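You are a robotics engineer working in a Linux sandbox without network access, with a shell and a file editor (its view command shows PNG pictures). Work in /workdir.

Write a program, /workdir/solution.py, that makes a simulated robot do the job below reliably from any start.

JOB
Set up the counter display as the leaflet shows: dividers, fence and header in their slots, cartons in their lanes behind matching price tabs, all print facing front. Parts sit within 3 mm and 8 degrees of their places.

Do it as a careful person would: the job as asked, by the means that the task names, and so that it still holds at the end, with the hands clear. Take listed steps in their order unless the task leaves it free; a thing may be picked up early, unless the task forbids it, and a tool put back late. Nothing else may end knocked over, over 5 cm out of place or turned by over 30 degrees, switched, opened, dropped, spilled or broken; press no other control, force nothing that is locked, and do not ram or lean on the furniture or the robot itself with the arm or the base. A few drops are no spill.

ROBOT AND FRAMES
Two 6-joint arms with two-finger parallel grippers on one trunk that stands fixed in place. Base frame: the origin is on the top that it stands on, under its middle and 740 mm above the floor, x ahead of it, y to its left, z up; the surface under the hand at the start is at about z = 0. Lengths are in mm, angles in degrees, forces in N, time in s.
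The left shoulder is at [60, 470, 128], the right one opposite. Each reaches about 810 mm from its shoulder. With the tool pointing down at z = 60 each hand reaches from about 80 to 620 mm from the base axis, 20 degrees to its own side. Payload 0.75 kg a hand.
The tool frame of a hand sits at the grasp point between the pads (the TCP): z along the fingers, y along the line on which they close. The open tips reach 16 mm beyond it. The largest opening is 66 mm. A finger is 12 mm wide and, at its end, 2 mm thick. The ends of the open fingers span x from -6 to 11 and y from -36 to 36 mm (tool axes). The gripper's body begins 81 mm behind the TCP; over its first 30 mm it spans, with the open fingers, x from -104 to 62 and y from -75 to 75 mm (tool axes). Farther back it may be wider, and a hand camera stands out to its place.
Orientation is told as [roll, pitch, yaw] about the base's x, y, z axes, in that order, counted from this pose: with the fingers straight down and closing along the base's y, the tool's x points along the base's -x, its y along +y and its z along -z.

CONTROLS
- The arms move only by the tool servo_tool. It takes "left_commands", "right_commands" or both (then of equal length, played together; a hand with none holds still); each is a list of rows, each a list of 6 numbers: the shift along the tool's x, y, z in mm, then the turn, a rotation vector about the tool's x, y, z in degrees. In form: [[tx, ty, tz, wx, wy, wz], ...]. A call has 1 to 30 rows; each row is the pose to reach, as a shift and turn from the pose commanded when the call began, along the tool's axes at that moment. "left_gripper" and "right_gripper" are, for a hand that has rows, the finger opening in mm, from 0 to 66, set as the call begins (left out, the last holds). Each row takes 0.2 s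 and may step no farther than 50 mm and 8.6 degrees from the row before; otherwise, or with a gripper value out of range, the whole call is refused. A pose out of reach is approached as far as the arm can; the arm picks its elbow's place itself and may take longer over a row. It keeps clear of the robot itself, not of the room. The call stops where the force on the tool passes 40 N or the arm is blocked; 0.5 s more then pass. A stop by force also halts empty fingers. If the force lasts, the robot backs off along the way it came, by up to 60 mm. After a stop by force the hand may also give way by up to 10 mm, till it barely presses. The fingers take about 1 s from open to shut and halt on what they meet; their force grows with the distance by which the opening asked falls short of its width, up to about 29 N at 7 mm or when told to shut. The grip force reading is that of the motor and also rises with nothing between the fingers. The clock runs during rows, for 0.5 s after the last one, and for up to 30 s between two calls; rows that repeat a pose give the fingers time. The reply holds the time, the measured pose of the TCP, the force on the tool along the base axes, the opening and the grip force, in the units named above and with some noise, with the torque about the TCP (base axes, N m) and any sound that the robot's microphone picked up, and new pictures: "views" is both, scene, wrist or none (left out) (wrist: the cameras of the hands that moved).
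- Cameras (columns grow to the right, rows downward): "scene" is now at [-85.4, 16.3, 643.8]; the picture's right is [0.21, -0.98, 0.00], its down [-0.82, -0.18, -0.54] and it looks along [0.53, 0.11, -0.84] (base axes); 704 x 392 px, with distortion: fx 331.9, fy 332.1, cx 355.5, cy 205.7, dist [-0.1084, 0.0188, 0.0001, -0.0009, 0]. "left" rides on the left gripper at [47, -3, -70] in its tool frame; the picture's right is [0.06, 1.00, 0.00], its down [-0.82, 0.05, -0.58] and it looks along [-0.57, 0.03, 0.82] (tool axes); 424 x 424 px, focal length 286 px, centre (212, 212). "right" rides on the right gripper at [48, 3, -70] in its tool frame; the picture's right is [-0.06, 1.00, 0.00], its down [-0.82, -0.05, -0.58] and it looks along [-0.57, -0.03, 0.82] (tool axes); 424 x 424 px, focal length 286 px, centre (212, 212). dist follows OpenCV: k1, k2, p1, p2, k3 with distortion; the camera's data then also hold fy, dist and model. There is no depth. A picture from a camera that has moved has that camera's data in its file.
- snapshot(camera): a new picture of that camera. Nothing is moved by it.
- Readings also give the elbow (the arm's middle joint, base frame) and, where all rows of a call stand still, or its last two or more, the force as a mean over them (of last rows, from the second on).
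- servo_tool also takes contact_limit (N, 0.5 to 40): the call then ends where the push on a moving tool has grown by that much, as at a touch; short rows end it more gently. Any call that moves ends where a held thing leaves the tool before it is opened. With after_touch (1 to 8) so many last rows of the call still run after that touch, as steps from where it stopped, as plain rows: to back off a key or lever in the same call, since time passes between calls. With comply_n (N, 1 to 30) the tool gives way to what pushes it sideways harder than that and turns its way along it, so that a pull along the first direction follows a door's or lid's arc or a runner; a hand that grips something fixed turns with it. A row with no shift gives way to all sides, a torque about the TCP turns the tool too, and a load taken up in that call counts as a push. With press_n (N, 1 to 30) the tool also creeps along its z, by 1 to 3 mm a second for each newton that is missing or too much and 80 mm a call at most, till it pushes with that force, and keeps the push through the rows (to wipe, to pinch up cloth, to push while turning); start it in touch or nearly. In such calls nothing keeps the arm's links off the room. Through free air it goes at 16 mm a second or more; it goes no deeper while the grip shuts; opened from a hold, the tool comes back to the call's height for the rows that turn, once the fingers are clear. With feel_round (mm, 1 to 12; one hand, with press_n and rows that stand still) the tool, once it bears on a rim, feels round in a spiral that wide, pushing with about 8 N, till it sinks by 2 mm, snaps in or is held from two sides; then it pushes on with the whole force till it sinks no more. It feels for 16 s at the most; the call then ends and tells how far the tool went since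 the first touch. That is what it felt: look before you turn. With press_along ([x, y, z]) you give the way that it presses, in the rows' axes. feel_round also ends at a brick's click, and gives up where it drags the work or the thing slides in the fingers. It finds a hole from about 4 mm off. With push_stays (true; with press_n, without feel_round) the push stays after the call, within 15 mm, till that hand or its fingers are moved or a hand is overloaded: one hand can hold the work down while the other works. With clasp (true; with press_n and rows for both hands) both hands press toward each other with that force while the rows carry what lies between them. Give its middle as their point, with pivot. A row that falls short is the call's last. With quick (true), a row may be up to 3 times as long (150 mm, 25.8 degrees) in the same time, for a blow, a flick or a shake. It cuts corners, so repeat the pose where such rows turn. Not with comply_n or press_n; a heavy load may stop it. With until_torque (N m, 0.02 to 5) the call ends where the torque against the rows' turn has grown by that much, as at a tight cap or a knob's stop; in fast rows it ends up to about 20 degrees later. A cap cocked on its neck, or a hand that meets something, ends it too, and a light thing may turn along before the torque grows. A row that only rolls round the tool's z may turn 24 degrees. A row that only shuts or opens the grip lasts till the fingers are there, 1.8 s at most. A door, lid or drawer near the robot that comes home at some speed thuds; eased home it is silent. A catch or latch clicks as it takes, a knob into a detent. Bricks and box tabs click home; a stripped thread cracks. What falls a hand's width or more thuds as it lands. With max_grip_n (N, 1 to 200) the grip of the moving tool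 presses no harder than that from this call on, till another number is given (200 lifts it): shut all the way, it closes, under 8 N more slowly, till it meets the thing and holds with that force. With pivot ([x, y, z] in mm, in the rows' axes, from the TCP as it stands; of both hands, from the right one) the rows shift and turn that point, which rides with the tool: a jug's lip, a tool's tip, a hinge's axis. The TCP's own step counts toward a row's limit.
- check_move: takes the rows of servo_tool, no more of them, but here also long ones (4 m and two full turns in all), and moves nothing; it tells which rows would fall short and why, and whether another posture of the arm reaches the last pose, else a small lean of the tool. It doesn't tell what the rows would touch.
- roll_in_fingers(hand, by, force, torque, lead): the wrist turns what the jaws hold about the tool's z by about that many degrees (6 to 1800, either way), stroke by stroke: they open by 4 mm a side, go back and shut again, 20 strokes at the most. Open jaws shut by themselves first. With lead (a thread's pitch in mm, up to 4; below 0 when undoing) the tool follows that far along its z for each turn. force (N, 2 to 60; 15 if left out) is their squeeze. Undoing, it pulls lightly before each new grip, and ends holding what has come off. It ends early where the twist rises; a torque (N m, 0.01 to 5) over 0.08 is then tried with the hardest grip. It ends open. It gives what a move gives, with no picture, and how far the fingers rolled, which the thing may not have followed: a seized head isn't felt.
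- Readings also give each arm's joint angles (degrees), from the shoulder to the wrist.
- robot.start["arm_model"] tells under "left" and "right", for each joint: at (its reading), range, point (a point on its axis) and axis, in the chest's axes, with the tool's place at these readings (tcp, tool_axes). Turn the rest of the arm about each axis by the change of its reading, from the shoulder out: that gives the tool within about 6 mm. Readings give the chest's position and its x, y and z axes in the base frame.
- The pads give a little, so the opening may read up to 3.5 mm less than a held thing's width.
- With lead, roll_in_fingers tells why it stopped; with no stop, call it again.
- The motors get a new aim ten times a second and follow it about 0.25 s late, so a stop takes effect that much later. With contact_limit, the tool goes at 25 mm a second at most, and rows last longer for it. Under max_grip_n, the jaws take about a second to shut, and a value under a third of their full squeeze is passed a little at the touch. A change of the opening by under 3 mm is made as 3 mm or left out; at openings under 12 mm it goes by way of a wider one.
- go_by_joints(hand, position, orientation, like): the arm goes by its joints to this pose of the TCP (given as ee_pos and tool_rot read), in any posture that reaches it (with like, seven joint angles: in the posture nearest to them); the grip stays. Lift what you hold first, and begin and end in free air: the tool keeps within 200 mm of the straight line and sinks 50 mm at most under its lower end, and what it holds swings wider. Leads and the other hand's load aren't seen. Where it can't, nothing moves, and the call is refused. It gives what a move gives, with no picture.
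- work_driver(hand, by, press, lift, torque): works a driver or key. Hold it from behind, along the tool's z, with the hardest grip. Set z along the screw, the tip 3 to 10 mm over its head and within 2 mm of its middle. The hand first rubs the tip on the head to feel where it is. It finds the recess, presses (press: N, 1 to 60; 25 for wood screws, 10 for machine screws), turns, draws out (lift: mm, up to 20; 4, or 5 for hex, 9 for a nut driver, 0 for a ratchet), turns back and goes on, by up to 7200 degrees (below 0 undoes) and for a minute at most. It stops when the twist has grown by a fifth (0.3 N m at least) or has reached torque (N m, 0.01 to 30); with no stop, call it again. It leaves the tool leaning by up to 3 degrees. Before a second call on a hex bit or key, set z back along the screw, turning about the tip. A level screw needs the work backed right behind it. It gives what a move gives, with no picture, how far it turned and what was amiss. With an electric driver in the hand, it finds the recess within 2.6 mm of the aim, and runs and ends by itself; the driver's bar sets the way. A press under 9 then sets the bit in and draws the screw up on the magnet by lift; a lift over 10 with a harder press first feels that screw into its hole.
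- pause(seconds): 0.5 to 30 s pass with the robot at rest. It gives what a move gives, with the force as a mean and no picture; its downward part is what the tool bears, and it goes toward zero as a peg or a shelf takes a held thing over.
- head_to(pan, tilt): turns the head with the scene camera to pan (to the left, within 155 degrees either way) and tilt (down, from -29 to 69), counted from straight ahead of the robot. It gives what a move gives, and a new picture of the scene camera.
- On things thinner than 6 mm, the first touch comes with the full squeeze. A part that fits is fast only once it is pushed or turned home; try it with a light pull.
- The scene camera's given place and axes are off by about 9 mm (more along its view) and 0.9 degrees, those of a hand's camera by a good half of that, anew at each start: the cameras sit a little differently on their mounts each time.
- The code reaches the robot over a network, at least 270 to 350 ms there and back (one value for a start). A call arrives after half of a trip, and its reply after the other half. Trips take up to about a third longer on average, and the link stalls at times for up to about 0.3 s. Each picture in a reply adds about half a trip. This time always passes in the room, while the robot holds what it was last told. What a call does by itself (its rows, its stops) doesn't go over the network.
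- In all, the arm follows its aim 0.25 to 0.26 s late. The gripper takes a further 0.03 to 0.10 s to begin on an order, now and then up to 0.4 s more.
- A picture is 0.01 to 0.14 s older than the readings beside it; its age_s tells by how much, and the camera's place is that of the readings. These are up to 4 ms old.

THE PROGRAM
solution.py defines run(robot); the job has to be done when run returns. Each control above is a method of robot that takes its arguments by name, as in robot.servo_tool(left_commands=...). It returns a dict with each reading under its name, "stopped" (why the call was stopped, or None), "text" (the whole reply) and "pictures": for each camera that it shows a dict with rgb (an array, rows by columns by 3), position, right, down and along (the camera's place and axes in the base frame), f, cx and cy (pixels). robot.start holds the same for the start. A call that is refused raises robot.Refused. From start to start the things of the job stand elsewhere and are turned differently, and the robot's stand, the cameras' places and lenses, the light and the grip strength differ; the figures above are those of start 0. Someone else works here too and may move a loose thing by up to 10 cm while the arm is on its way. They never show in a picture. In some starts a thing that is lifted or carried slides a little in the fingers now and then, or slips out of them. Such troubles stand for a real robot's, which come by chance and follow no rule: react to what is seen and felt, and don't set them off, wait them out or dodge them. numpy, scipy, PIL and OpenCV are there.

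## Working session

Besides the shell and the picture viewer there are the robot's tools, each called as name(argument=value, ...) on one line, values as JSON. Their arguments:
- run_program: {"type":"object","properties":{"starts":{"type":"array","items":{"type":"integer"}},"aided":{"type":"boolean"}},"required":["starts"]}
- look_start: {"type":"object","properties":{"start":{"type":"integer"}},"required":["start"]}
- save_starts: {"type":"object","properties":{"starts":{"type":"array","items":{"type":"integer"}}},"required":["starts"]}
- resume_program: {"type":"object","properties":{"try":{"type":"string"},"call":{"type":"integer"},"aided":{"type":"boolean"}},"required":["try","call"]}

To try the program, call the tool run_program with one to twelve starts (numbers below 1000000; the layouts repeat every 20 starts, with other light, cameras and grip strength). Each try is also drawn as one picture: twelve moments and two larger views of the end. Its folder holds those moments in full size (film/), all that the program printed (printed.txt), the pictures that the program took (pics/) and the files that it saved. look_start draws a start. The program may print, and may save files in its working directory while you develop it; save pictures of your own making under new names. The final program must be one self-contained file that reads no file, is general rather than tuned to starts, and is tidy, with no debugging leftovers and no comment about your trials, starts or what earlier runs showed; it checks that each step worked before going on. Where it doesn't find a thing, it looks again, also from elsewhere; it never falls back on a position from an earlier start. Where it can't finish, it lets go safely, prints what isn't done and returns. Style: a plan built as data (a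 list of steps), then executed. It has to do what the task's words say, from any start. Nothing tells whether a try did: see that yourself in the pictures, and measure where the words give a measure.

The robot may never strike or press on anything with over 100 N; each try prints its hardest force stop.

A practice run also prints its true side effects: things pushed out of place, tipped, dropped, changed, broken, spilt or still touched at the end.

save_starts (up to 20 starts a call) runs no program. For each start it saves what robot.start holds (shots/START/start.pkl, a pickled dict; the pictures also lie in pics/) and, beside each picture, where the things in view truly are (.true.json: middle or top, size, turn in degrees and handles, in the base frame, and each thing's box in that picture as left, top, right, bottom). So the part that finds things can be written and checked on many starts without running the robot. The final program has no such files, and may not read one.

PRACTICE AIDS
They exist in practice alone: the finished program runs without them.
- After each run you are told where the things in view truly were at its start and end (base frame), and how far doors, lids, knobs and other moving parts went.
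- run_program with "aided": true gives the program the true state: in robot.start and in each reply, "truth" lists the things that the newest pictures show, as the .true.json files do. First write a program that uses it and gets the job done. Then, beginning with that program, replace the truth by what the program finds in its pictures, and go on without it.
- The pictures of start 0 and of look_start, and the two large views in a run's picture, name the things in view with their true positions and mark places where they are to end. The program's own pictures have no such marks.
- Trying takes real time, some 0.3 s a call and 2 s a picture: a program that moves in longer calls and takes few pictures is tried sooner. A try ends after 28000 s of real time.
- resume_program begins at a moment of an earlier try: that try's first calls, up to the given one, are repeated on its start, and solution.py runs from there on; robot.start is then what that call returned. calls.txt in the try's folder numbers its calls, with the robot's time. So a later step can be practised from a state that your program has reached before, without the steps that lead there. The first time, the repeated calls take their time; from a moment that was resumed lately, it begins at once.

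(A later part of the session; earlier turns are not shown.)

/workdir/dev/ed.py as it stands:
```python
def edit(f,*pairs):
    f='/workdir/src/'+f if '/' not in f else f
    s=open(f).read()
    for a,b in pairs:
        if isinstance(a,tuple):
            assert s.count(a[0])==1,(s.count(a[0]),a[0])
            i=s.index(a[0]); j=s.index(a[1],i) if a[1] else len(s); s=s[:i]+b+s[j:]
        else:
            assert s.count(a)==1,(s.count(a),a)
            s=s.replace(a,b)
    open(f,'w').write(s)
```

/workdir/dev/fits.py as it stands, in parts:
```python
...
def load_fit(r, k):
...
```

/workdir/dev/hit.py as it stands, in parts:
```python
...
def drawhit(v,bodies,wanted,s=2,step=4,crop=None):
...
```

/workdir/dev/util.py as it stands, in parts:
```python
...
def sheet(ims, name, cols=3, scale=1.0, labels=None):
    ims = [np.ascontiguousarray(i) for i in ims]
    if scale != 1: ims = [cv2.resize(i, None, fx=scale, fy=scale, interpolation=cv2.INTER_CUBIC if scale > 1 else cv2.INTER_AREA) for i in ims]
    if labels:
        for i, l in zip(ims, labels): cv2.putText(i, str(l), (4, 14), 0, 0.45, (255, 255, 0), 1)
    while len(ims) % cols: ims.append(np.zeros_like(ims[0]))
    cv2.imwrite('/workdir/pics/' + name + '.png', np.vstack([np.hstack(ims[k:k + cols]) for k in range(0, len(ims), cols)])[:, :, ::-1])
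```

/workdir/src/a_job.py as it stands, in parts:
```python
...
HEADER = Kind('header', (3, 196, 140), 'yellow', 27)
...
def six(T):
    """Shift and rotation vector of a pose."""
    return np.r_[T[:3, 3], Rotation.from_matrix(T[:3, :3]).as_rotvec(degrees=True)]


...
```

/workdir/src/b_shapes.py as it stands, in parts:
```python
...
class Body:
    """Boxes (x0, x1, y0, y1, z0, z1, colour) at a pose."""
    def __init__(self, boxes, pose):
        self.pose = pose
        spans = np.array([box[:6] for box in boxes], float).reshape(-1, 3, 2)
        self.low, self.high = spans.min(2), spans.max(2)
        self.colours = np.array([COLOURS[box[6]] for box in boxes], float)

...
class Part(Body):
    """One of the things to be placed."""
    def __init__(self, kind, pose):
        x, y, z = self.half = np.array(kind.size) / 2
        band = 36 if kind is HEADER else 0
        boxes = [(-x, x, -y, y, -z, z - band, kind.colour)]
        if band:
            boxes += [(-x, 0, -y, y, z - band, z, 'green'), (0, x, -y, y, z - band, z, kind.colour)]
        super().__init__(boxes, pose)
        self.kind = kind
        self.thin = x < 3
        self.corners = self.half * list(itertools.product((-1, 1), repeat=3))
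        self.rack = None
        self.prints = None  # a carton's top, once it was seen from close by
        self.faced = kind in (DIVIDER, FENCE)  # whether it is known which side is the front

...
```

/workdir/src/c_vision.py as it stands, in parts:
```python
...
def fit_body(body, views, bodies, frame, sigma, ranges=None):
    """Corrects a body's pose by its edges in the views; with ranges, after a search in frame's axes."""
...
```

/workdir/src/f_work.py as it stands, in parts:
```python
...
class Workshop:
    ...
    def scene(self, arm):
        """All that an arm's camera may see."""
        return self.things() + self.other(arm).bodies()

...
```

View /workdir/runs/014_start121/film.png

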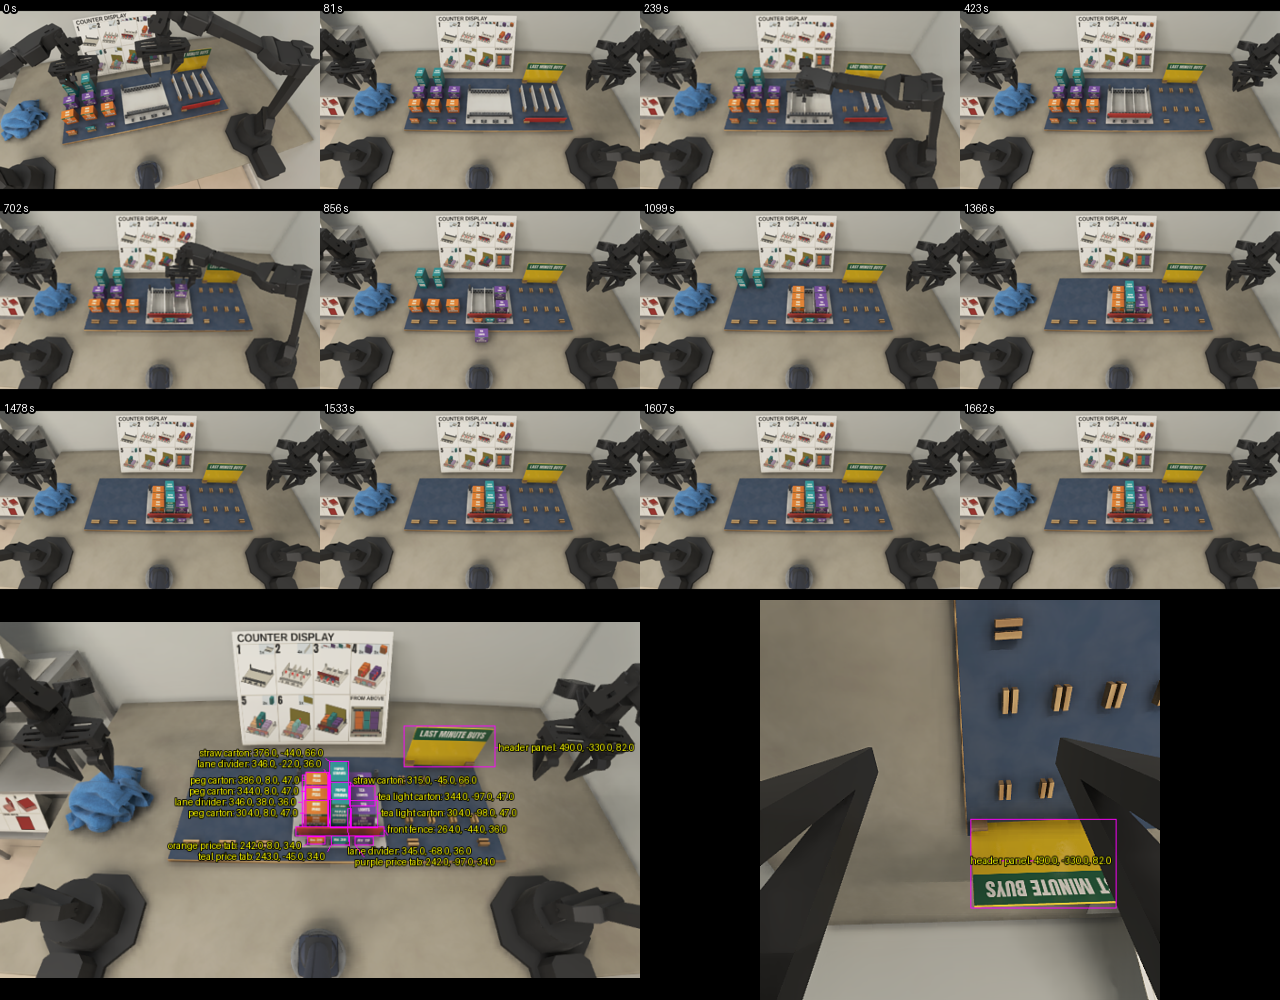

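```bash
cd /workdir/dev; ./tr 14.121 170 | tail -75 | head -60; echo; ./tr 14.132 170 | grep -n 'SETBACK\|PLACED\|FORGET'; ./tr 14.133 170 | tail -40
```

```text
[689 1507s] #316 body locate header 0.2 101 moved [12.0 -19.6 -0.2 0.2 -2.7 -0.7] at [150.0 -311.3 64.1 0.2 -1.5 -0.8]
[689 1507s] FORGET header [485.5 -347.8 81.7] locate
[689 1507s] SETBACK the header is not where it was
[691 1514s] #317 body tray_in tray 0.7 141 moved [-0.0 0.2 0. 0. 0. -0.0] at [336.1 -35.9 17.6 0. 0. -0.1]
[691 1514s] #318 body add header 0.7 130 moved [0.9 -1.9 -0. 0. 0. -2.4] at [137.2 -283.7 64.4 0. 0. 0.6]
[691 1514s] LEG header ('right', 'final', 9, 'yaw 90 tilt -30') cpu 108
[693 1518s] #319 body locate header 0.6 251 moved [0.7 -7.9 0.2 0.0 1.2 -0.7] at [138.0 -291.6 64.6 0.0 1.2 -0.0]
[693 1518s] print side 1.0
[693 1518s] LEG header ('right', 'final', 9, 'yaw 90 tilt -30') cpu 108
[695 1526s] #320 body locate header 0.2 96 moved [10.8 -8.8 -0.1 0.1 -1.6 -0.4] at [148.8 -300.5 64.1 0.1 -0.4 -0.5]
[695 1526s] FORGET header [484.4 -337.0 81.7] locate
[695 1526s] SETBACK the header is not where it was
[697 1533s] #321 body tray_in tray 0.7 138 moved [-0.0 0.2 0. 0. 0. -0.0] at [336.1 -35.9 17.6 0. 0. -0.1]
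[697 1533s] #322 body add header 0.7 131 moved [0.9 -1.7 -0. 0. 0. -2.3] at [137.2 -283.5 64.4 0. 0. 0.7]
[697 1533s] LEG header ('right', 'final', 9, 'yaw 90 tilt -30') cpu 109
[699 1537s] #323 body locate header 0.6 258 moved [0.8 -8.0 0.2 0.0 1.2 -0.8] at [138.2 -291.6 64.6 0.0 1.2 -0.1]
[699 1537s] print side 1.0
[699 1537s] LEG header ('right', 'final', 9, 'yaw 90 tilt -30') cpu 109
[701 1544s] #324 body locate header 0.2 97 moved [10.1 -8.6 -0.2 0.1 -1.0 -0.5] at [148.3 -300.2 64.1 0.1 0.2 -0.6]
[701 1544s] FORGET header [483.8 -336.7 81.7] locate
[701 1544s] SETBACK the header is not where it was
[703 1551s] #325 body tray_in tray 0.7 137 moved [-0.0 0.2 0. 0. 0. -0.0] at [336.1 -35.9 17.6 0. 0. -0.1]
[703 1551s] #326 body add header 0.7 132 moved [0.9 -1.8 -0. 0. 0. -2.4] at [137.2 -283.6 64.4 0. 0. 0.6]
[703 1551s] LEG header ('right', 'final', 9, 'yaw 90 tilt -30') cpu 110
[705 1555s] #327 body locate header 0.6 259 moved [0.5 -7.7 0.2 0.0 1.2 -0.7] at [137.8 -291.3 64.6 0.0 1.2 -0.1]
[705 1555s] print side 1.0
[705 1555s] LEG header ('right', 'final', 9, 'yaw 90 tilt -30') cpu 111
[707 1563s] #328 body locate header 0.2 115 moved [11.7 -9.0 -0.1 0.1 -2.5 -0.3] at [149.6 -300.4 64.2 0.1 -1.3 -0.4]
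[707 1563s] FORGET header [485.1 -336.9 81.8] locate
[707 1563s] SETBACK the header is not where it was
[709 1570s] #329 body tray_in tray 0.7 139 moved [-0.0 0.2 0. 0. 0. -0.0] at [336.1 -35.9 17.6 0. 0. -0.1]
[709 1570s] #330 body add header 0.8 135 moved [0.9 -1.7 -0. 0. 0. -2.3] at [137.2 -283.5 64.4 0. 0. 0.7]
[709 1570s] LEG header ('right', 'final', 9, 'yaw 90 tilt -30') cpu 112
[711 1574s] #331 body locate header 0.6 257 moved [0.4 -8.2 0.2 0.0 1.2 -0.8] at [137.8 -291.7 64.6 0.0 1.2 -0.1]
[711 1574s] print side 1.0
[711 1574s] LEG header ('right', 'final', 9, 'yaw 90 tilt -30') cpu 112
[713 1581s] #332 body locate header 0.2 109 moved [10.5 -10.6 -0.1 0.1 -0.9 -0.3] at [148.3 -302.4 64.2 0.2 0.3 -0.4]
[713 1581s] FORGET header [483.8 -338.8 81.8] locate
[713 1581s] SETBACK the header is not where it was
[715 1588s] #333 body tray_in tray 0.7 139 moved [-0.0 0.2 0. 0. 0. -0.0] at [336.1 -35.9 17.6 0. 0. -0.1]
[715 1588s] #334 body add header 0.7 132 moved [0.9 -1.7 -0. 0. 0. -2.3] at [137.2 -283.5 64.4 0. 0. 0.7]
[715 1588s] LEG header ('right', 'final', 9, 'yaw 90 tilt -30') cpu 113
[717 1592s] #335 body locate header 0.6 255 moved [0.9 -8.0 0.2 0.0 1.2 -0.8] at [138.2 -291.5 64.6 0.0 1.2 -0.1]
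[717 1592s] print side 1.0
[717 1592s] LEG header ('right', 'final', 9, 'yaw 90 tilt -30') cpu 113
[719 1600s] #336 body locate header 0.2 117 moved [11.3 -8.6 -0.1 0.1 -2.6 -0.2] at [149.5 -300.2 64.2 0.1 -1.4 -0.4]
[719 1600s] FORGET header [485.1 -336.7 81.8] locate
[719 1600s] SETBACK the header is not where it was
[721 1607s] #337 body tray_in tray 0.7 141 moved [-0.0 0.2 0. 0. 0. -0.0] at [336.1 -35.9 17.6 0. 0. -0.1]
[721 1607s] #338 body add header 0.7 132 moved [0.9 -1.8 -0. 0. 0. -2.3] at [137.2 -283.6 64.4 0. 0. 0.7]
[721 1607s] LEG header ('right', 'final', 9, 'yaw 90 tilt -30') cpu 114
[723 1610s] #339 body locate header 0.6 259 moved [0.9 -7.7 0.2 0.0 1.2 -0.8] at [138.2 -291.3 64.6 0.0 1.2 -0.1]
[723 1610s] print side 1.0
[723 1610s] LEG header ('right', 'final', 9, 'yaw 90 tilt -30') cpu 114
[725 1618s] #340 body locate header 0.2 89 moved [12.0 -11.7 -0.1 0.1 -2.6 -0.8] at [150.3 -303.0 64.2 0.1 -1.4 -0.9]
[725 1618s] FORGET header [485.8 -339.5 81.8] locate
[725 1618s] SETBACK the header is not where it was
[727 1625s] #341 body tray_in tray 0.7 140 moved [-0.0 0.2 0. 0. 0. -0.0] at [336.1 -35.9 17.6 0. 0. -0.1]
[727 1625s] #342 body add header 0.7 130 moved [1.0 -4.0 -0. 0. 0. 0.5] at [137.2 -283.6 64.4 0. 0. 0.6]
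[727 1625s] LEG header ('right', 'final', 9, 'yaw 90 tilt -30') cpu 115

37:[60 136s] PLACED 0 divider [0.3 1.1 0.3 0.3 -0.2 -0.5]
58:[90 196s] PLACED 1 divider [-0.2 0.2 -0.4 -0.4 0.3 0.3]
79:[120 257s] PLACED 2 divider [0.9 0.8 0.4 0.5 0.0 -0.7]
100:[148 316s] PLACED 3 divider [0.3 -0.0 0.2 0.2 0.7 -0.0]
184:[221 450s] SETBACK the fence would not go in
263:[287 574s] SETBACK the fence would not go in
273:[301 615s] SETBACK the fence slipped out of the fingers
277:[308 636s] PLACED 4 fence [-0.8 -1.6 0.0 -0.0 0.0 0.2]
303:[337 699s] PLACED 5 purple tab [1.7 -0.4 0.7 -1.4 -2.8 -3.3]
328:[369 768s] PLACED 6 teal tab [1.4 -0.3 -0.2 -0.2 -0.9 -0.4]
354:[401 840s] PLACED 7 orange tab [-0.0 0.2 0.7 0.7 0.1 0.4]
365:[415 875s] SETBACK the tea light carton slipped out of the fingers
395:[462 972s] PLACED 8 tea light carton [-1.2 0.4 1.0 -0.4 1.7 0.3]
428:[506 1062s] PLACED 9 tea light carton [-1.4 -0.5 0.8 -0.4 1.9 -0.2]
465:[558 1168s] PLACED 10 tea light carton [-0.1 0.6 -0.1 -0.1 0.5 -0.1]
494:[594 1244s] PLACED 11 peg carton [-0.7 -0.3 -0.1 1.6 -1.1 0.5]
516:[623 1308s] PLACED 12 peg carton [-0.1 0.2 0.1 -0.0 0.4 -0.0]
542:[656 1397s] PLACED 13 peg carton [-1.3 -0.2 0.3 0.2 1.1 0.0]
579:[704 1504s] PLACED 14 straw carton [-1.8 -0.3 -0.5 -0.2 0.0 -0.0]
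627:[761 1628s] PLACED 15 straw carton [-0.0 -1.6 -1.5 -0.3 1.6 -0.2]
665:[798 1709s] SETBACK the header is off its place
669:[804 1729s] FORGET header [416. -88.5 87.0] locate
670:[804 1729s] SETBACK the header is not where it was
678:[810 1746s] FORGET header [417.5 -98.9 82.5] locate
679:[810 1746s] SETBACK the header is not where it was
687:[816 1763s] FORGET header [417.8 -71.5 82.9] locate
688:[816 1763s] SETBACK the header is not where it was
696:[822 1780s] FORGET header [405.8 -83.7 83.6] locate
697:[822 1780s] SETBACK the header is not where it was
705:[828 1798s] FORGET header [418.3 -70.7 82.9] locate
706:[828 1798s] SETBACK the header is not where it was
714:[834 1815s] FORGET header [418.1 -71.2 82.9] locate
715:[834 1815s] SETBACK the header is not where it was
723:[840 1832s] FORGET header [418.0 -70.1 82.9] locate
724:[840 1832s] SETBACK the header is not where it was
732:[846 1849s] FORGET header [417.9 -71.9 82.9] locate
733:[846 1849s] SETBACK the header is not where it was
741:[852 1866s] FORGET header [418.1 -72.3 82.9] locate
742:[852 1866s] SETBACK the header is not where it was
750:[858 1883s] FORGET header [405.4 -95.9 83.5] locate
751:[858 1883s] SETBACK the header is not where it was
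759:[864 1900s] FORGET header [418.3 -72.1 82.9] locate
760:[864 1900s] SETBACK the header is not where it was
[558 1167s] #257 cam sight 0.8 145 [-0.2 -0.3 -0.4 -0.0 0.0 -0.0]
[558 1167s] #258 body measure header 0.1 36 moved [-7.5 0.1 5.7 1.1 1.0 -0.0] at [85.6 9.2 103.8 -0.7 -0.6 -1.2]
[558 1167s] #259 body measure header 0.3 133 moved [0.7 1.5 10.1 -0.1 -5.9 -0.9] at [83.7 12.9 95.9 6.2 -0.2 0.2]
[559 1172s] SETBACK the header slipped out of the fingers
[563 1184s] #260 body tray_in tray 0.7 122 moved [0.0 0.0 0. 0. -0. -0.0] at [353.6 18.1 17.6 0. -0. 0.0]
[563 1184s] LEG header ('left', 'final', 12, 'yaw -90 tilt -38') cpu 87
[565 1190s] #261 body locate header 0.3 112 moved [9.5 -2.6 -0.0 -0.0 -1.0 4.0] at [92.9 12.1 80.4 6.5 -1.3 4.1]
[565 1190s] FORGET header [446.5 30.4 98.0] locate
[565 1190s] SETBACK the header is not where it was
[568 1197s] #262 body tray_in tray 0.7 122 moved [0.0 0.0 0. 0. -0. -0.0] at [353.6 18.1 17.6 0. -0. 0.0]
[568 1197s] #263 body add header 0.3 52 moved [0.4 -0.1 0. 0. 0. -1.1] at [108.3 6.5 64.4 0. 0. -13.2]
[568 1197s] LEG header ('right', 'final', 14, 'yaw 90 tilt -38') cpu 88
[568 1197s] SETBACK no view of the header
[570 1200s] #264 body tray_in tray 0.7 124 moved [0.0 0.1 -0. 0. -0. -0.0] at [353.6 18.2 17.6 0. -0. 0.0]
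[570 1200s] LEG header ('right', 'final', 14, 'yaw 90 tilt -38') cpu 88
[570 1200s] SETBACK no view of the header
[572 1202s] #265 body tray_in tray 0.7 124 moved [0.0 0.2 -0. -0. -0. -0.0] at [353.6 18.3 17.6 -0. -0. 0.0]
[572 1202s] LEG header ('right', 'final', 14, 'yaw 90 tilt -38') cpu 89
[572 1202s] SETBACK no view of the header
[574 1204s] #266 body tray_in tray 0.7 125 moved [0.0 0.0 0. 0. -0. -0.0] at [353.6 18.1 17.6 0. -0. 0.0]
[574 1204s] LEG header ('right', 'final', 14, 'yaw 90 tilt -38') cpu 89
[574 1204s] SETBACK no view of the header
[576 1207s] #267 body tray_in tray 0.7 125 moved [0.0 0.2 -0. -0. -0. -0.0] at [353.6 18.3 17.6 -0. -0. 0.0]
[576 1207s] LEG header ('right', 'final', 14, 'yaw 90 tilt -38') cpu 90
[576 1207s] SETBACK no view of the header
[577 1207s] #268 body tray_in tray 0.7 126 moved [0.0 0.1 -0. 0. -0. -0.0] at [353.6 18.2 17.6 0. -0. 0.0]
[577 1207s] LEG header ('right', 'final', 14, 'yaw 90 tilt -38') cpu 90
[577 1207s] SETBACK no view of the header
[578 1207s] #269 body tray_in tray 0.7 125 moved [0.0 0.1 -0. -0. -0. -0.0] at [353.6 18.2 17.6 -0. -0. 0.0]
[578 1207s] LEG header ('right', 'final', 14, 'yaw 90 tilt -38') cpu 91
[578 1207s] SETBACK no view of the header
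[579 1207s] #270 body tray_in tray 0.7 123 moved [0.0 0.0 0. 0. -0. -0.0] at [353.6 18.1 17.6 0. -0. 0.]
[579 1207s] LEG header ('right', 'final', 14, 'yaw 90 tilt -38') cpu 91
[579 1207s] SETBACK no view of the header
[580 1207s] #271 body tray_in tray 0.7 125 moved [0.0 0.0 -0. 0. -0. -0.0] at [353.6 18.2 17.6 0. -0. 0.0]
[580 1207s] LEG header ('right', 'final', 14, 'yaw 90 tilt -38') cpu 92
[580 1207s] SETBACK no view of the header
[581 1207s] #272 body tray_in tray 0.7 122 moved [0.0 0.1 -0. 0. -0. -0.0] at [353.6 18.2 17.6 0. -0. 0.0]
[581 1207s] LEG header ('right', 'final', 14, 'yaw 90 tilt -38') cpu 92
[581 1207s] SETBACK no view of the header
```

```bash
cd /workdir/dev; ./tr 14.132 170 | sed -n '628,680p'; python hit.py 14.121:318,319,320 14.133:257,258,259 c=4 s=1 crop=392
```

```text
[763 1633s] #395 body tray_in tray 0.7 135 moved [-0.1 0.3 0. -0. 0. 0.0] at [330.1 -95.6 17.6 -0. 0. 0.0]
[763 1633s] LEG header ('right', 'final', 6, 'yaw 90 tilt -20') cpu 125
[765 1636s] #396 body locate header 0.5 218 moved [-5.8 7.5 0.9 0.0 3.6 -1.2] at [140.5 -276.8 65.3 0.0 3.6 -0.4]
[765 1636s] print side 1.0
[765 1636s] LEG header ('right', 'final', 6, 'yaw 90 tilt -20') cpu 125
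[767 1643s] #397 body locate header 0.4 220 moved [8.5 -13.9 -0.0 0.2 -1.3 0.8] at [148.9 -290.8 64.7 0.3 2.3 0.4]
[769 1646s] #398 body locate header 0.5 239 moved [2.1 0.0 -0.0 0.0 -1.0 -0.0] at [151.0 -290.8 64.6 0.3 1.3 0.3]
[772 1653s] settle right [0.1 0.8 -0.0 0.0 0. 0.0]
[774 1656s] glide right [-0.5 0.3 -2.2 -0.1 0.1 -0.0] F [0.4 0.3 -2.8]
[778 1666s] #399 cam sight 0.7 108 [-0.7 -0.0 -0.1 0.0 -0.1 -0.0]
[779 1666s] #400 cam sight 0.8 311 [-0.0 -0.0 -0.3 0.0 0. 0.1]
[779 1666s] #401 body measure header 0.4 237 moved [0.0 0.3 7.3 0.3 0.5 0.3] at [82.6 2.8 111.2 -0.5 -0.5 -0.7]
[779 1666s] #402 body measure header 0.4 236 moved [0.0 0.3 7.3 0.3 0.5 0.3] at [82.6 2.8 111.2 -0.4 -0.5 -0.7]
[782 1672s] settle right [-0.8 -0.6 -0.4 -0.0 0.1 0.1]
[783 1679s] feel right [-0.1 -0.4 5.8 0.4 -0.3 0.1] F [0.4 0.7 0.7]
[784 1679s] #403 cam sight 0.7 109 [-0.2 -0.0 1.0 0.0 0.0 0.0]
[785 1679s] #404 cam sight 0.8 315 [-0.0 0.3 -0.0 -0.0 -0.0 -0.0]
[785 1679s] #405 body measure header 0.4 229 moved [1.6 -0.2 1.2 -0.4 -2.2 -0.0] at [81.3 2.3 107.1 2.5 0.1 0.4]
[785 1679s] #406 body measure header 0.3 202 moved [2.6 0.4 1.6 1.0 -2.4 0.] at [82.2 1.7 106.4 2.7 -1.2 -0.1]
[786 1683s] glide right [0.3 -0.5 -0.6 0.0 0.0 -0.1] F [-4.2 -4.5 -2.6]
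[787 1683s] #407 cam sight 0.6 93 [-0.0 -0.2 0.4 -0.0 0.0 0.0]
[788 1683s] #408 cam sight 0.8 320 [0.0 0.0 0.0 0.0 0.0 0.]
[788 1683s] #409 body tray_in tray 0.8 462 moved [0.0 -0.0 0. 0. -0. 0.] at [330.3 -96.0 17.6 0. -0. -0.0]
[788 1683s] #410 body measure header 0.4 237 moved [-0.2 0.0 -0.6 0.1 -0.1 0.] at [80.5 2.3 119.3 2.6 0.1 0.2]
[788 1683s] #411 body measure header 0.4 268 moved [1.2 -0.3 2.7 -0.2 2.1 0.3] at [80.3 -0.5 115.5 0.3 0.7 0.0]
[789 1688s] settle right [-0.5 0.1 1.1 0.3 -0.1 0.1]
[791 1696s] feel right [-0.2 1.5 -3.0 -0.2 0.0 0.2] F [3.2 2.1 0.7]
[792 1696s] #412 cam sight 0.7 112 [-0.3 0.1 1.4 -0. 0.0 -0.0]
[793 1696s] #413 cam sight 0.8 320 [-0.1 0.1 -0.0 0.0 0.0 0.0]
[793 1696s] #414 body measure header 0.3 205 moved [1.2 0.0 -0.4 0.3 -0.1 0.0] at [81.2 0.8 99.7 -0.2 -0.2 0.1]
[793 1696s] #415 body measure header 0.3 208 moved [1.2 0.0 -0.5 0.3 -0.1 0.0] at [81.2 0.8 99.7 -0.2 -0.2 0.1]
[794 1704s] glide right [2.5 -0.1 6.8 0.3 -0.2 -0.1] F [1.3 -0.5 7.6]
[796 1709s] glide right [-0.1 0.1 0.2 -0.2 0.1 -0.1] F [-4.7 -3.6 -2.9]
[797 1709s] #416 cam sight 0.8 310 [0.1 -0.0 -0.0 0.0 0.0 0.0]
[797 1709s] #417 body tray_in tray 0.8 432 moved [0.2 -0.2 0. 0. -0. 0.0] at [330.6 -96.2 17.6 0. -0. 0.]
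[798 1709s] #418 cam sight 0.5 79 [-0.1 -0.0 1.0 0.1 0.0 -0.1]
[798 1709s] #419 body check header 0.3 230 moved [-5.1 0.8 0.1 0.1 4.6 0.3] at [77.1 0.8 70.1 0.1 4.6 0.3]
[798 1709s] SETBACK the header is off its place
[802 1723s] #420 body tray_in tray 0.7 125 moved [-0.5 0.4 0. -0. 0. -0.0] at [330.1 -95.7 17.6 -0. 0. -0.0]
[802 1723s] LEG header ('right', 'final', 6, 'yaw 90 tilt -20') cpu 134
[804 1729s] #421 body locate header 0.2 108 moved [8.2 6.7 -0.0 0.0 0.1 -0.0] at [85.3 7.6 69.4 0.2 4.8 0.3]
[804 1729s] FORGET header [416. -88.5 87.0] locate
[804 1729s] SETBACK the header is not where it was
[806 1735s] #422 body tray_in tray 0.7 133 moved [-0.5 0.4 0. -0. 0. -0.0] at [330.1 -95.7 17.6 -0. 0. -0.0]
[806 1735s] #423 body add header 0.3 41 moved [7.5 0.0 0. -0. 0. -3.7] at [70.9 -3.0 64.4 -0. 0. 11.2]
[806 1735s] LEG header ('right', 'final', 6, 'yaw 90 tilt -20') cpu 135
[808 1740s] #424 body locate header 0.7 255 moved [6.5 2.4 1.4 1.2 4.3 -11.6] at [76.9 0.6 65.8 0.8 4.4 -0.3]
[808 1740s] print side 1.0
[808 1740s] LEG header ('right', 'final', 6, 'yaw 90 tilt -20') cpu 136
[810 1746s] #425 body locate header 0.2 85 moved [10.0 -3.3 -0.0 0.1 0.0 0.4] at [86.9 -2.7 64.9 0.9 4.5 0.1]
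[810 1746s] FORGET header [417.5 -98.9 82.5] locate
[810 1746s] SETBACK the header is not where it was
[812 1752s] #426 body tray_in tray 0.7 132 moved [-0.5 0.4 0. -0. 0. -0.0] at [330.1 -95.7 17.6 -0. 0. -0.0]
```

View /workdir/pics/f.png

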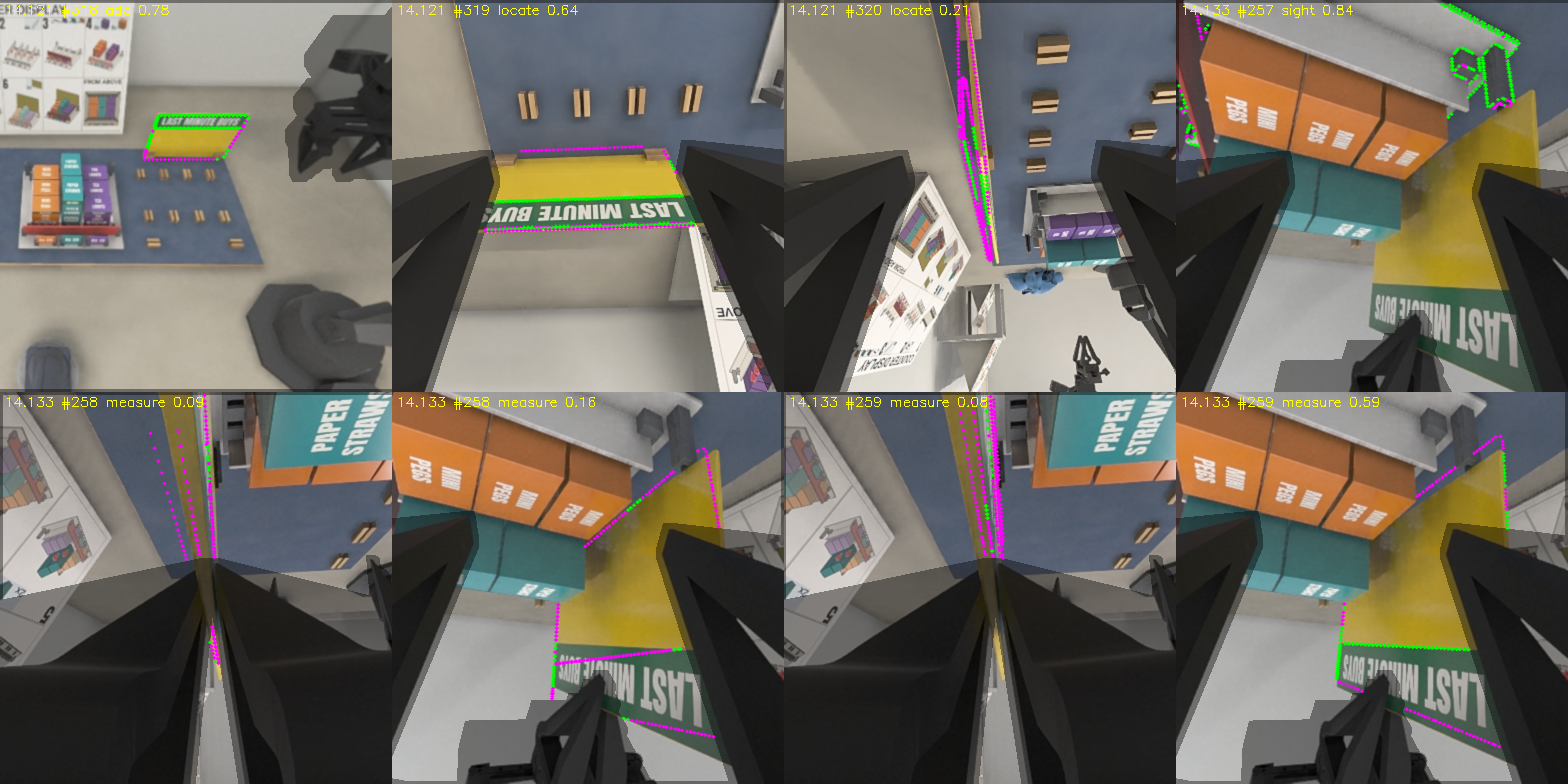

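```bash
cd /workdir/dev; cat lib.py util.py | head -80; python - <<'E'
import json,glob
for f in glob.glob('/workdir/shots/0/pics/*scene.true.json'):
    for t in json.load(open(f)):
        if 'header' in str(t): print(t)
E
python hit.py 14.132:396,397,398,401,419,424 c=3 s=1.5 crop=600
```

```text
import glob, pickle, sys, time, json, copy
exec(compile(''.join(open(f).read() for f in sorted(glob.glob('/workdir/src/[a-y]_*.py'))), 'main', 'exec'))
sys.path.insert(0, '/workdir/dev')
from util import sheet
np.set_printoptions(precision=2, suppress=True, linewidth=200)
def draw(v, bodies, wanted=None, scale=2, step=3):
    E = v.edges(bodies, wanted or bodies, step)
    im = cv2.resize(np.clip((v.image.clip(0) / 255.) ** 0.75 * 255 * np.where(v.free, 1, 0.6)[..., None], 0, 255).astype(np.uint8), None, fx=scale, fy=scale, interpolation=cv2.INTER_CUBIC)
    for u in E.pixels: cv2.circle(im, tuple((((u + 0.5) * scale - 0.5) * 8).round().astype(int)), 5, (0, 255, 0), -1, cv2.LINE_AA, 3)
    return im
NAMED={'lane divider':DIVIDER,'front fence':FENCE,'header panel':HEADER,'orange price tab':ORANGE_TAB,'teal price tab':TEAL_TAB,'purple price tab':PURPLE_TAB,'peg carton':PEGS,'straw carton':STRAWS,'tea light carton':LIGHTS}
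def true_parts(things):
    return [Part(NAMED[t['name']], shift(*t['centre']) @ turn('z', t['yaw'] + 90)) for t in things if t['name'] in NAMED]
def shot(s):
    d = pickle.load(open(f'/workdir/shots/{s}/start.pkl', 'rb'))
    return d, true_parts(json.load(open(f'/workdir/shots/{s}/pics/000_scene.true.json'))['things'])
import cv2, numpy as np
def sheet(ims, name, cols=3, scale=1.0, labels=None):
    ims = [np.ascontiguousarray(i) for i in ims]
    if scale != 1: ims = [cv2.resize(i, None, fx=scale, fy=scale, interpolation=cv2.INTER_CUBIC if scale > 1 else cv2.INTER_AREA) for i in ims]
    if labels:
        for i, l in zip(ims, labels): cv2.putText(i, str(l), (4, 14), 0, 0.45, (255, 255, 0), 1)
    while len(ims) % cols: ims.append(np.zeros_like(ims[0]))
    cv2.imwrite('/workdir/pics/' + name + '.png', np.vstack([np.hstack(ims[k:k + cols]) for k in range(0, len(ims), cols)])[:, :, ::-1])
```

View /workdir/pics/f.png

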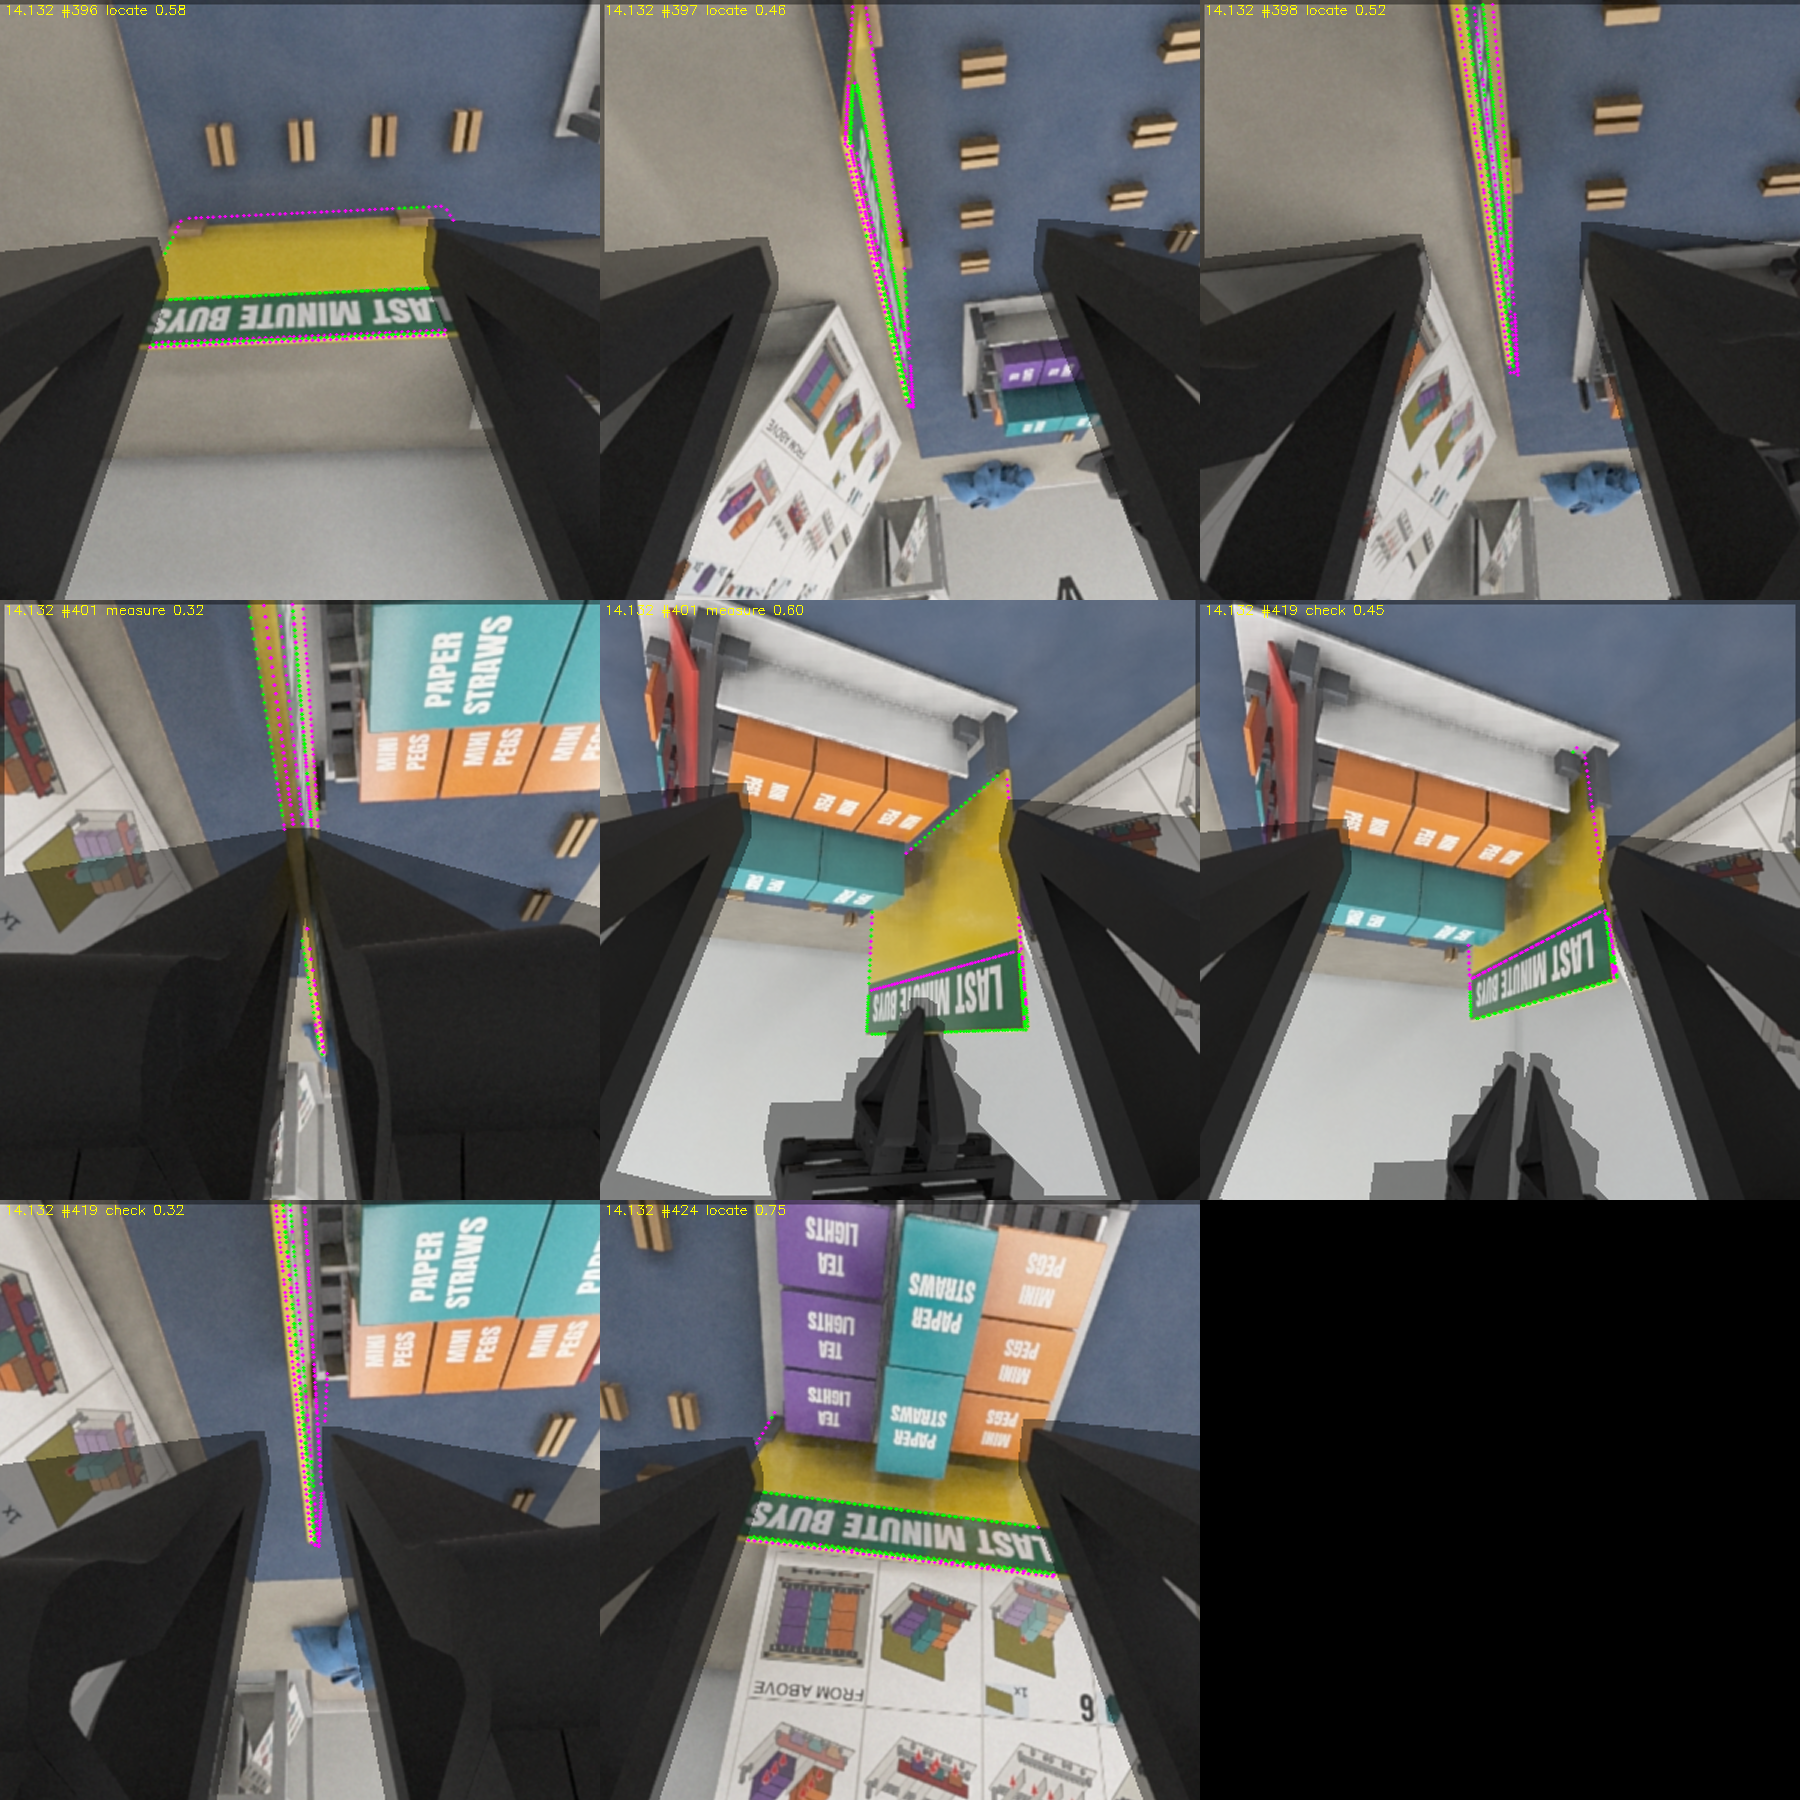

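```bash
cd /workdir/dev; cat > band.py <<'E'
from hit import *
def header(band,pose,skin=0.1):
    p=Part(HEADER,pose); x,y,z=p.half
    Body.__init__(p,[(-x,x,-y,y,-z,z,'yellow'),(-x-skin,-x,-y,y,z-band,z,'green')],pose); return p
for r,ks in (('14.132',(396,397,398,401,405,410,414,419,424)),('14.121',(319,320)),):
  for k in ks:
    out=[]
    for band in (38,40,41,42,43,44,46):
        d,views,bodies,tg=load_fit(r,k); i=bodies.index(tg[0]); h=header(band,d['before']); bodies[i]=h
        f=fit_body(h,views,bodies,*d['args']); out.append('%.2f'%f.share)
        if band==42: at=six(h.pose)
    print(r,k,d['tag'],out,at)
E
python band.py
```

```text
14.132 396 locate ['0.76', '0.93', '0.92', '0.95', '0.80', '0.76', '0.78'] [ 475.68 -377.8    81.95    0.22    1.41   -0.38]
14.132 397 locate ['0.69', '0.68', '0.69', '0.68', '0.68', '0.69', '0.68'] [ 479.65 -388.58   82.08    0.76    2.81    0.43]
14.132 398 locate ['0.73', '0.74', '0.75', '0.74', '0.74', '0.72', '0.70'] [ 480.99 -386.85   82.      0.37    2.77    0.36]
14.132 401 measure ['0.56', '0.60', '0.64', '0.66', '0.65', '0.57', '0.47'] [413.31 -92.21 128.74  -0.46  -0.76  -0.74]
14.132 405 measure ['0.58', '0.58', '0.64', '0.66', '0.66', '0.60', '0.58'] [412.15 -94.61 127.06   0.54  -0.51   0.26]
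14.132 410 measure ['0.60', '0.63', '0.62', '0.66', '0.65', '0.58', '0.56'] [411.35 -94.57 139.07   0.59  -0.4    0.06]
14.132 414 measure ['0.55', '0.55', '0.60', '0.62', '0.63', '0.57', '0.55'] [412.21 -96.14 120.38  -2.42  -1.    -0.09]
14.132 419 check ['0.55', '0.47', '0.57', '0.59', '0.64', '0.93', '0.83'] [414.14 -97.39  87.42   0.15   0.51   0.06]
14.132 424 locate ['0.97', '0.99', '0.99', '0.98', '0.99', '0.99', '0.99'] [414.86 -94.11  82.09   0.22   0.12  -0.83]
14.121 319 locate ['0.80', '0.80', '0.91', '0.93', '0.93', '0.92', '0.93'] [ 479.3  -323.14   81.58   -0.06   -2.09   -0.25]
14.121 320 locate ['0.40', '0.39', '0.36', '0.37', '0.37', '0.36', '0.36'] [ 483.78 -354.18   81.82    0.23    0.78   -0.09]
```

```bash
cd /workdir/dev; python - <<'E'
from ed import edit
edit('b_shapes.py',("""        band = 36 if kind is HEADER else 0
        boxes = [(-x, x, -y, y, -z, z - band, kind.colour)]
        if band:
            boxes += [(-x, 0, -y, y, z - band, z, 'green'), (0, x, -y, y, z - band, z, kind.colour)]
""","""        boxes = [(-x, x, -y, y, -z, z, kind.colour)]
        if kind is HEADER:
            boxes.append((-x - 0.05, -x, -y, y, z - 42, z, 'green'))
"""))
E
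cat > refit.py <<'E'
from hit import *
opts=dict(a.split('=') for a in sys.argv[1:] if '=' in a); ims=[];labs=[]
for a in [a for a in sys.argv[1:] if '=' not in a]:
    r,ks=a.split(':')
    for k in ks.split(','):
        d,views,bodies,tg=load_fit(r,int(k.rstrip('ab'))); tg[0].pose=d['before']; frame,sigma,ranges=d['args']
        sigma=eval(opts.get('sigma','sigma')); ranges=eval(opts.get('ranges','ranges'))
        f=fit_body(tg[0],views,bodies,frame,sigma,ranges); print(r,k,d['tag'],'%.2f %d'%f[:2],six(tg[0].pose))
        for v in (views[:1] if k[-1]=='a' else views[1:] if k[-1]=='b' else views):
            im,sh=drawhit(v,bodies,tg,float(opts.get('s',2)),float(opts.get('step',4)),int(opts.get('crop',424))); ims.append(im); labs.append(f"{r} #{k} {d['tag']} {sh:.2f}")
sheet(ims,'f',int(opts.get('c',4)),1,labs)
E
python refit.py 14.132:397,401,419 14.121:320 c=3 s=1.5 crop=500
```

```text
14.132 397 locate 0.68 279 [ 479.6  -388.65   82.08    0.75    2.84    0.43]
14.132 401 measure 0.64 297 [413.27 -92.2  128.74  -0.45  -0.73  -0.73]
14.132 419 check 0.59 320 [414.08 -97.37  87.42   0.16   0.56   0.07]
14.121 320 locate 0.37 152 [ 483.8  -354.25   81.83    0.22    0.76   -0.1 ]
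```

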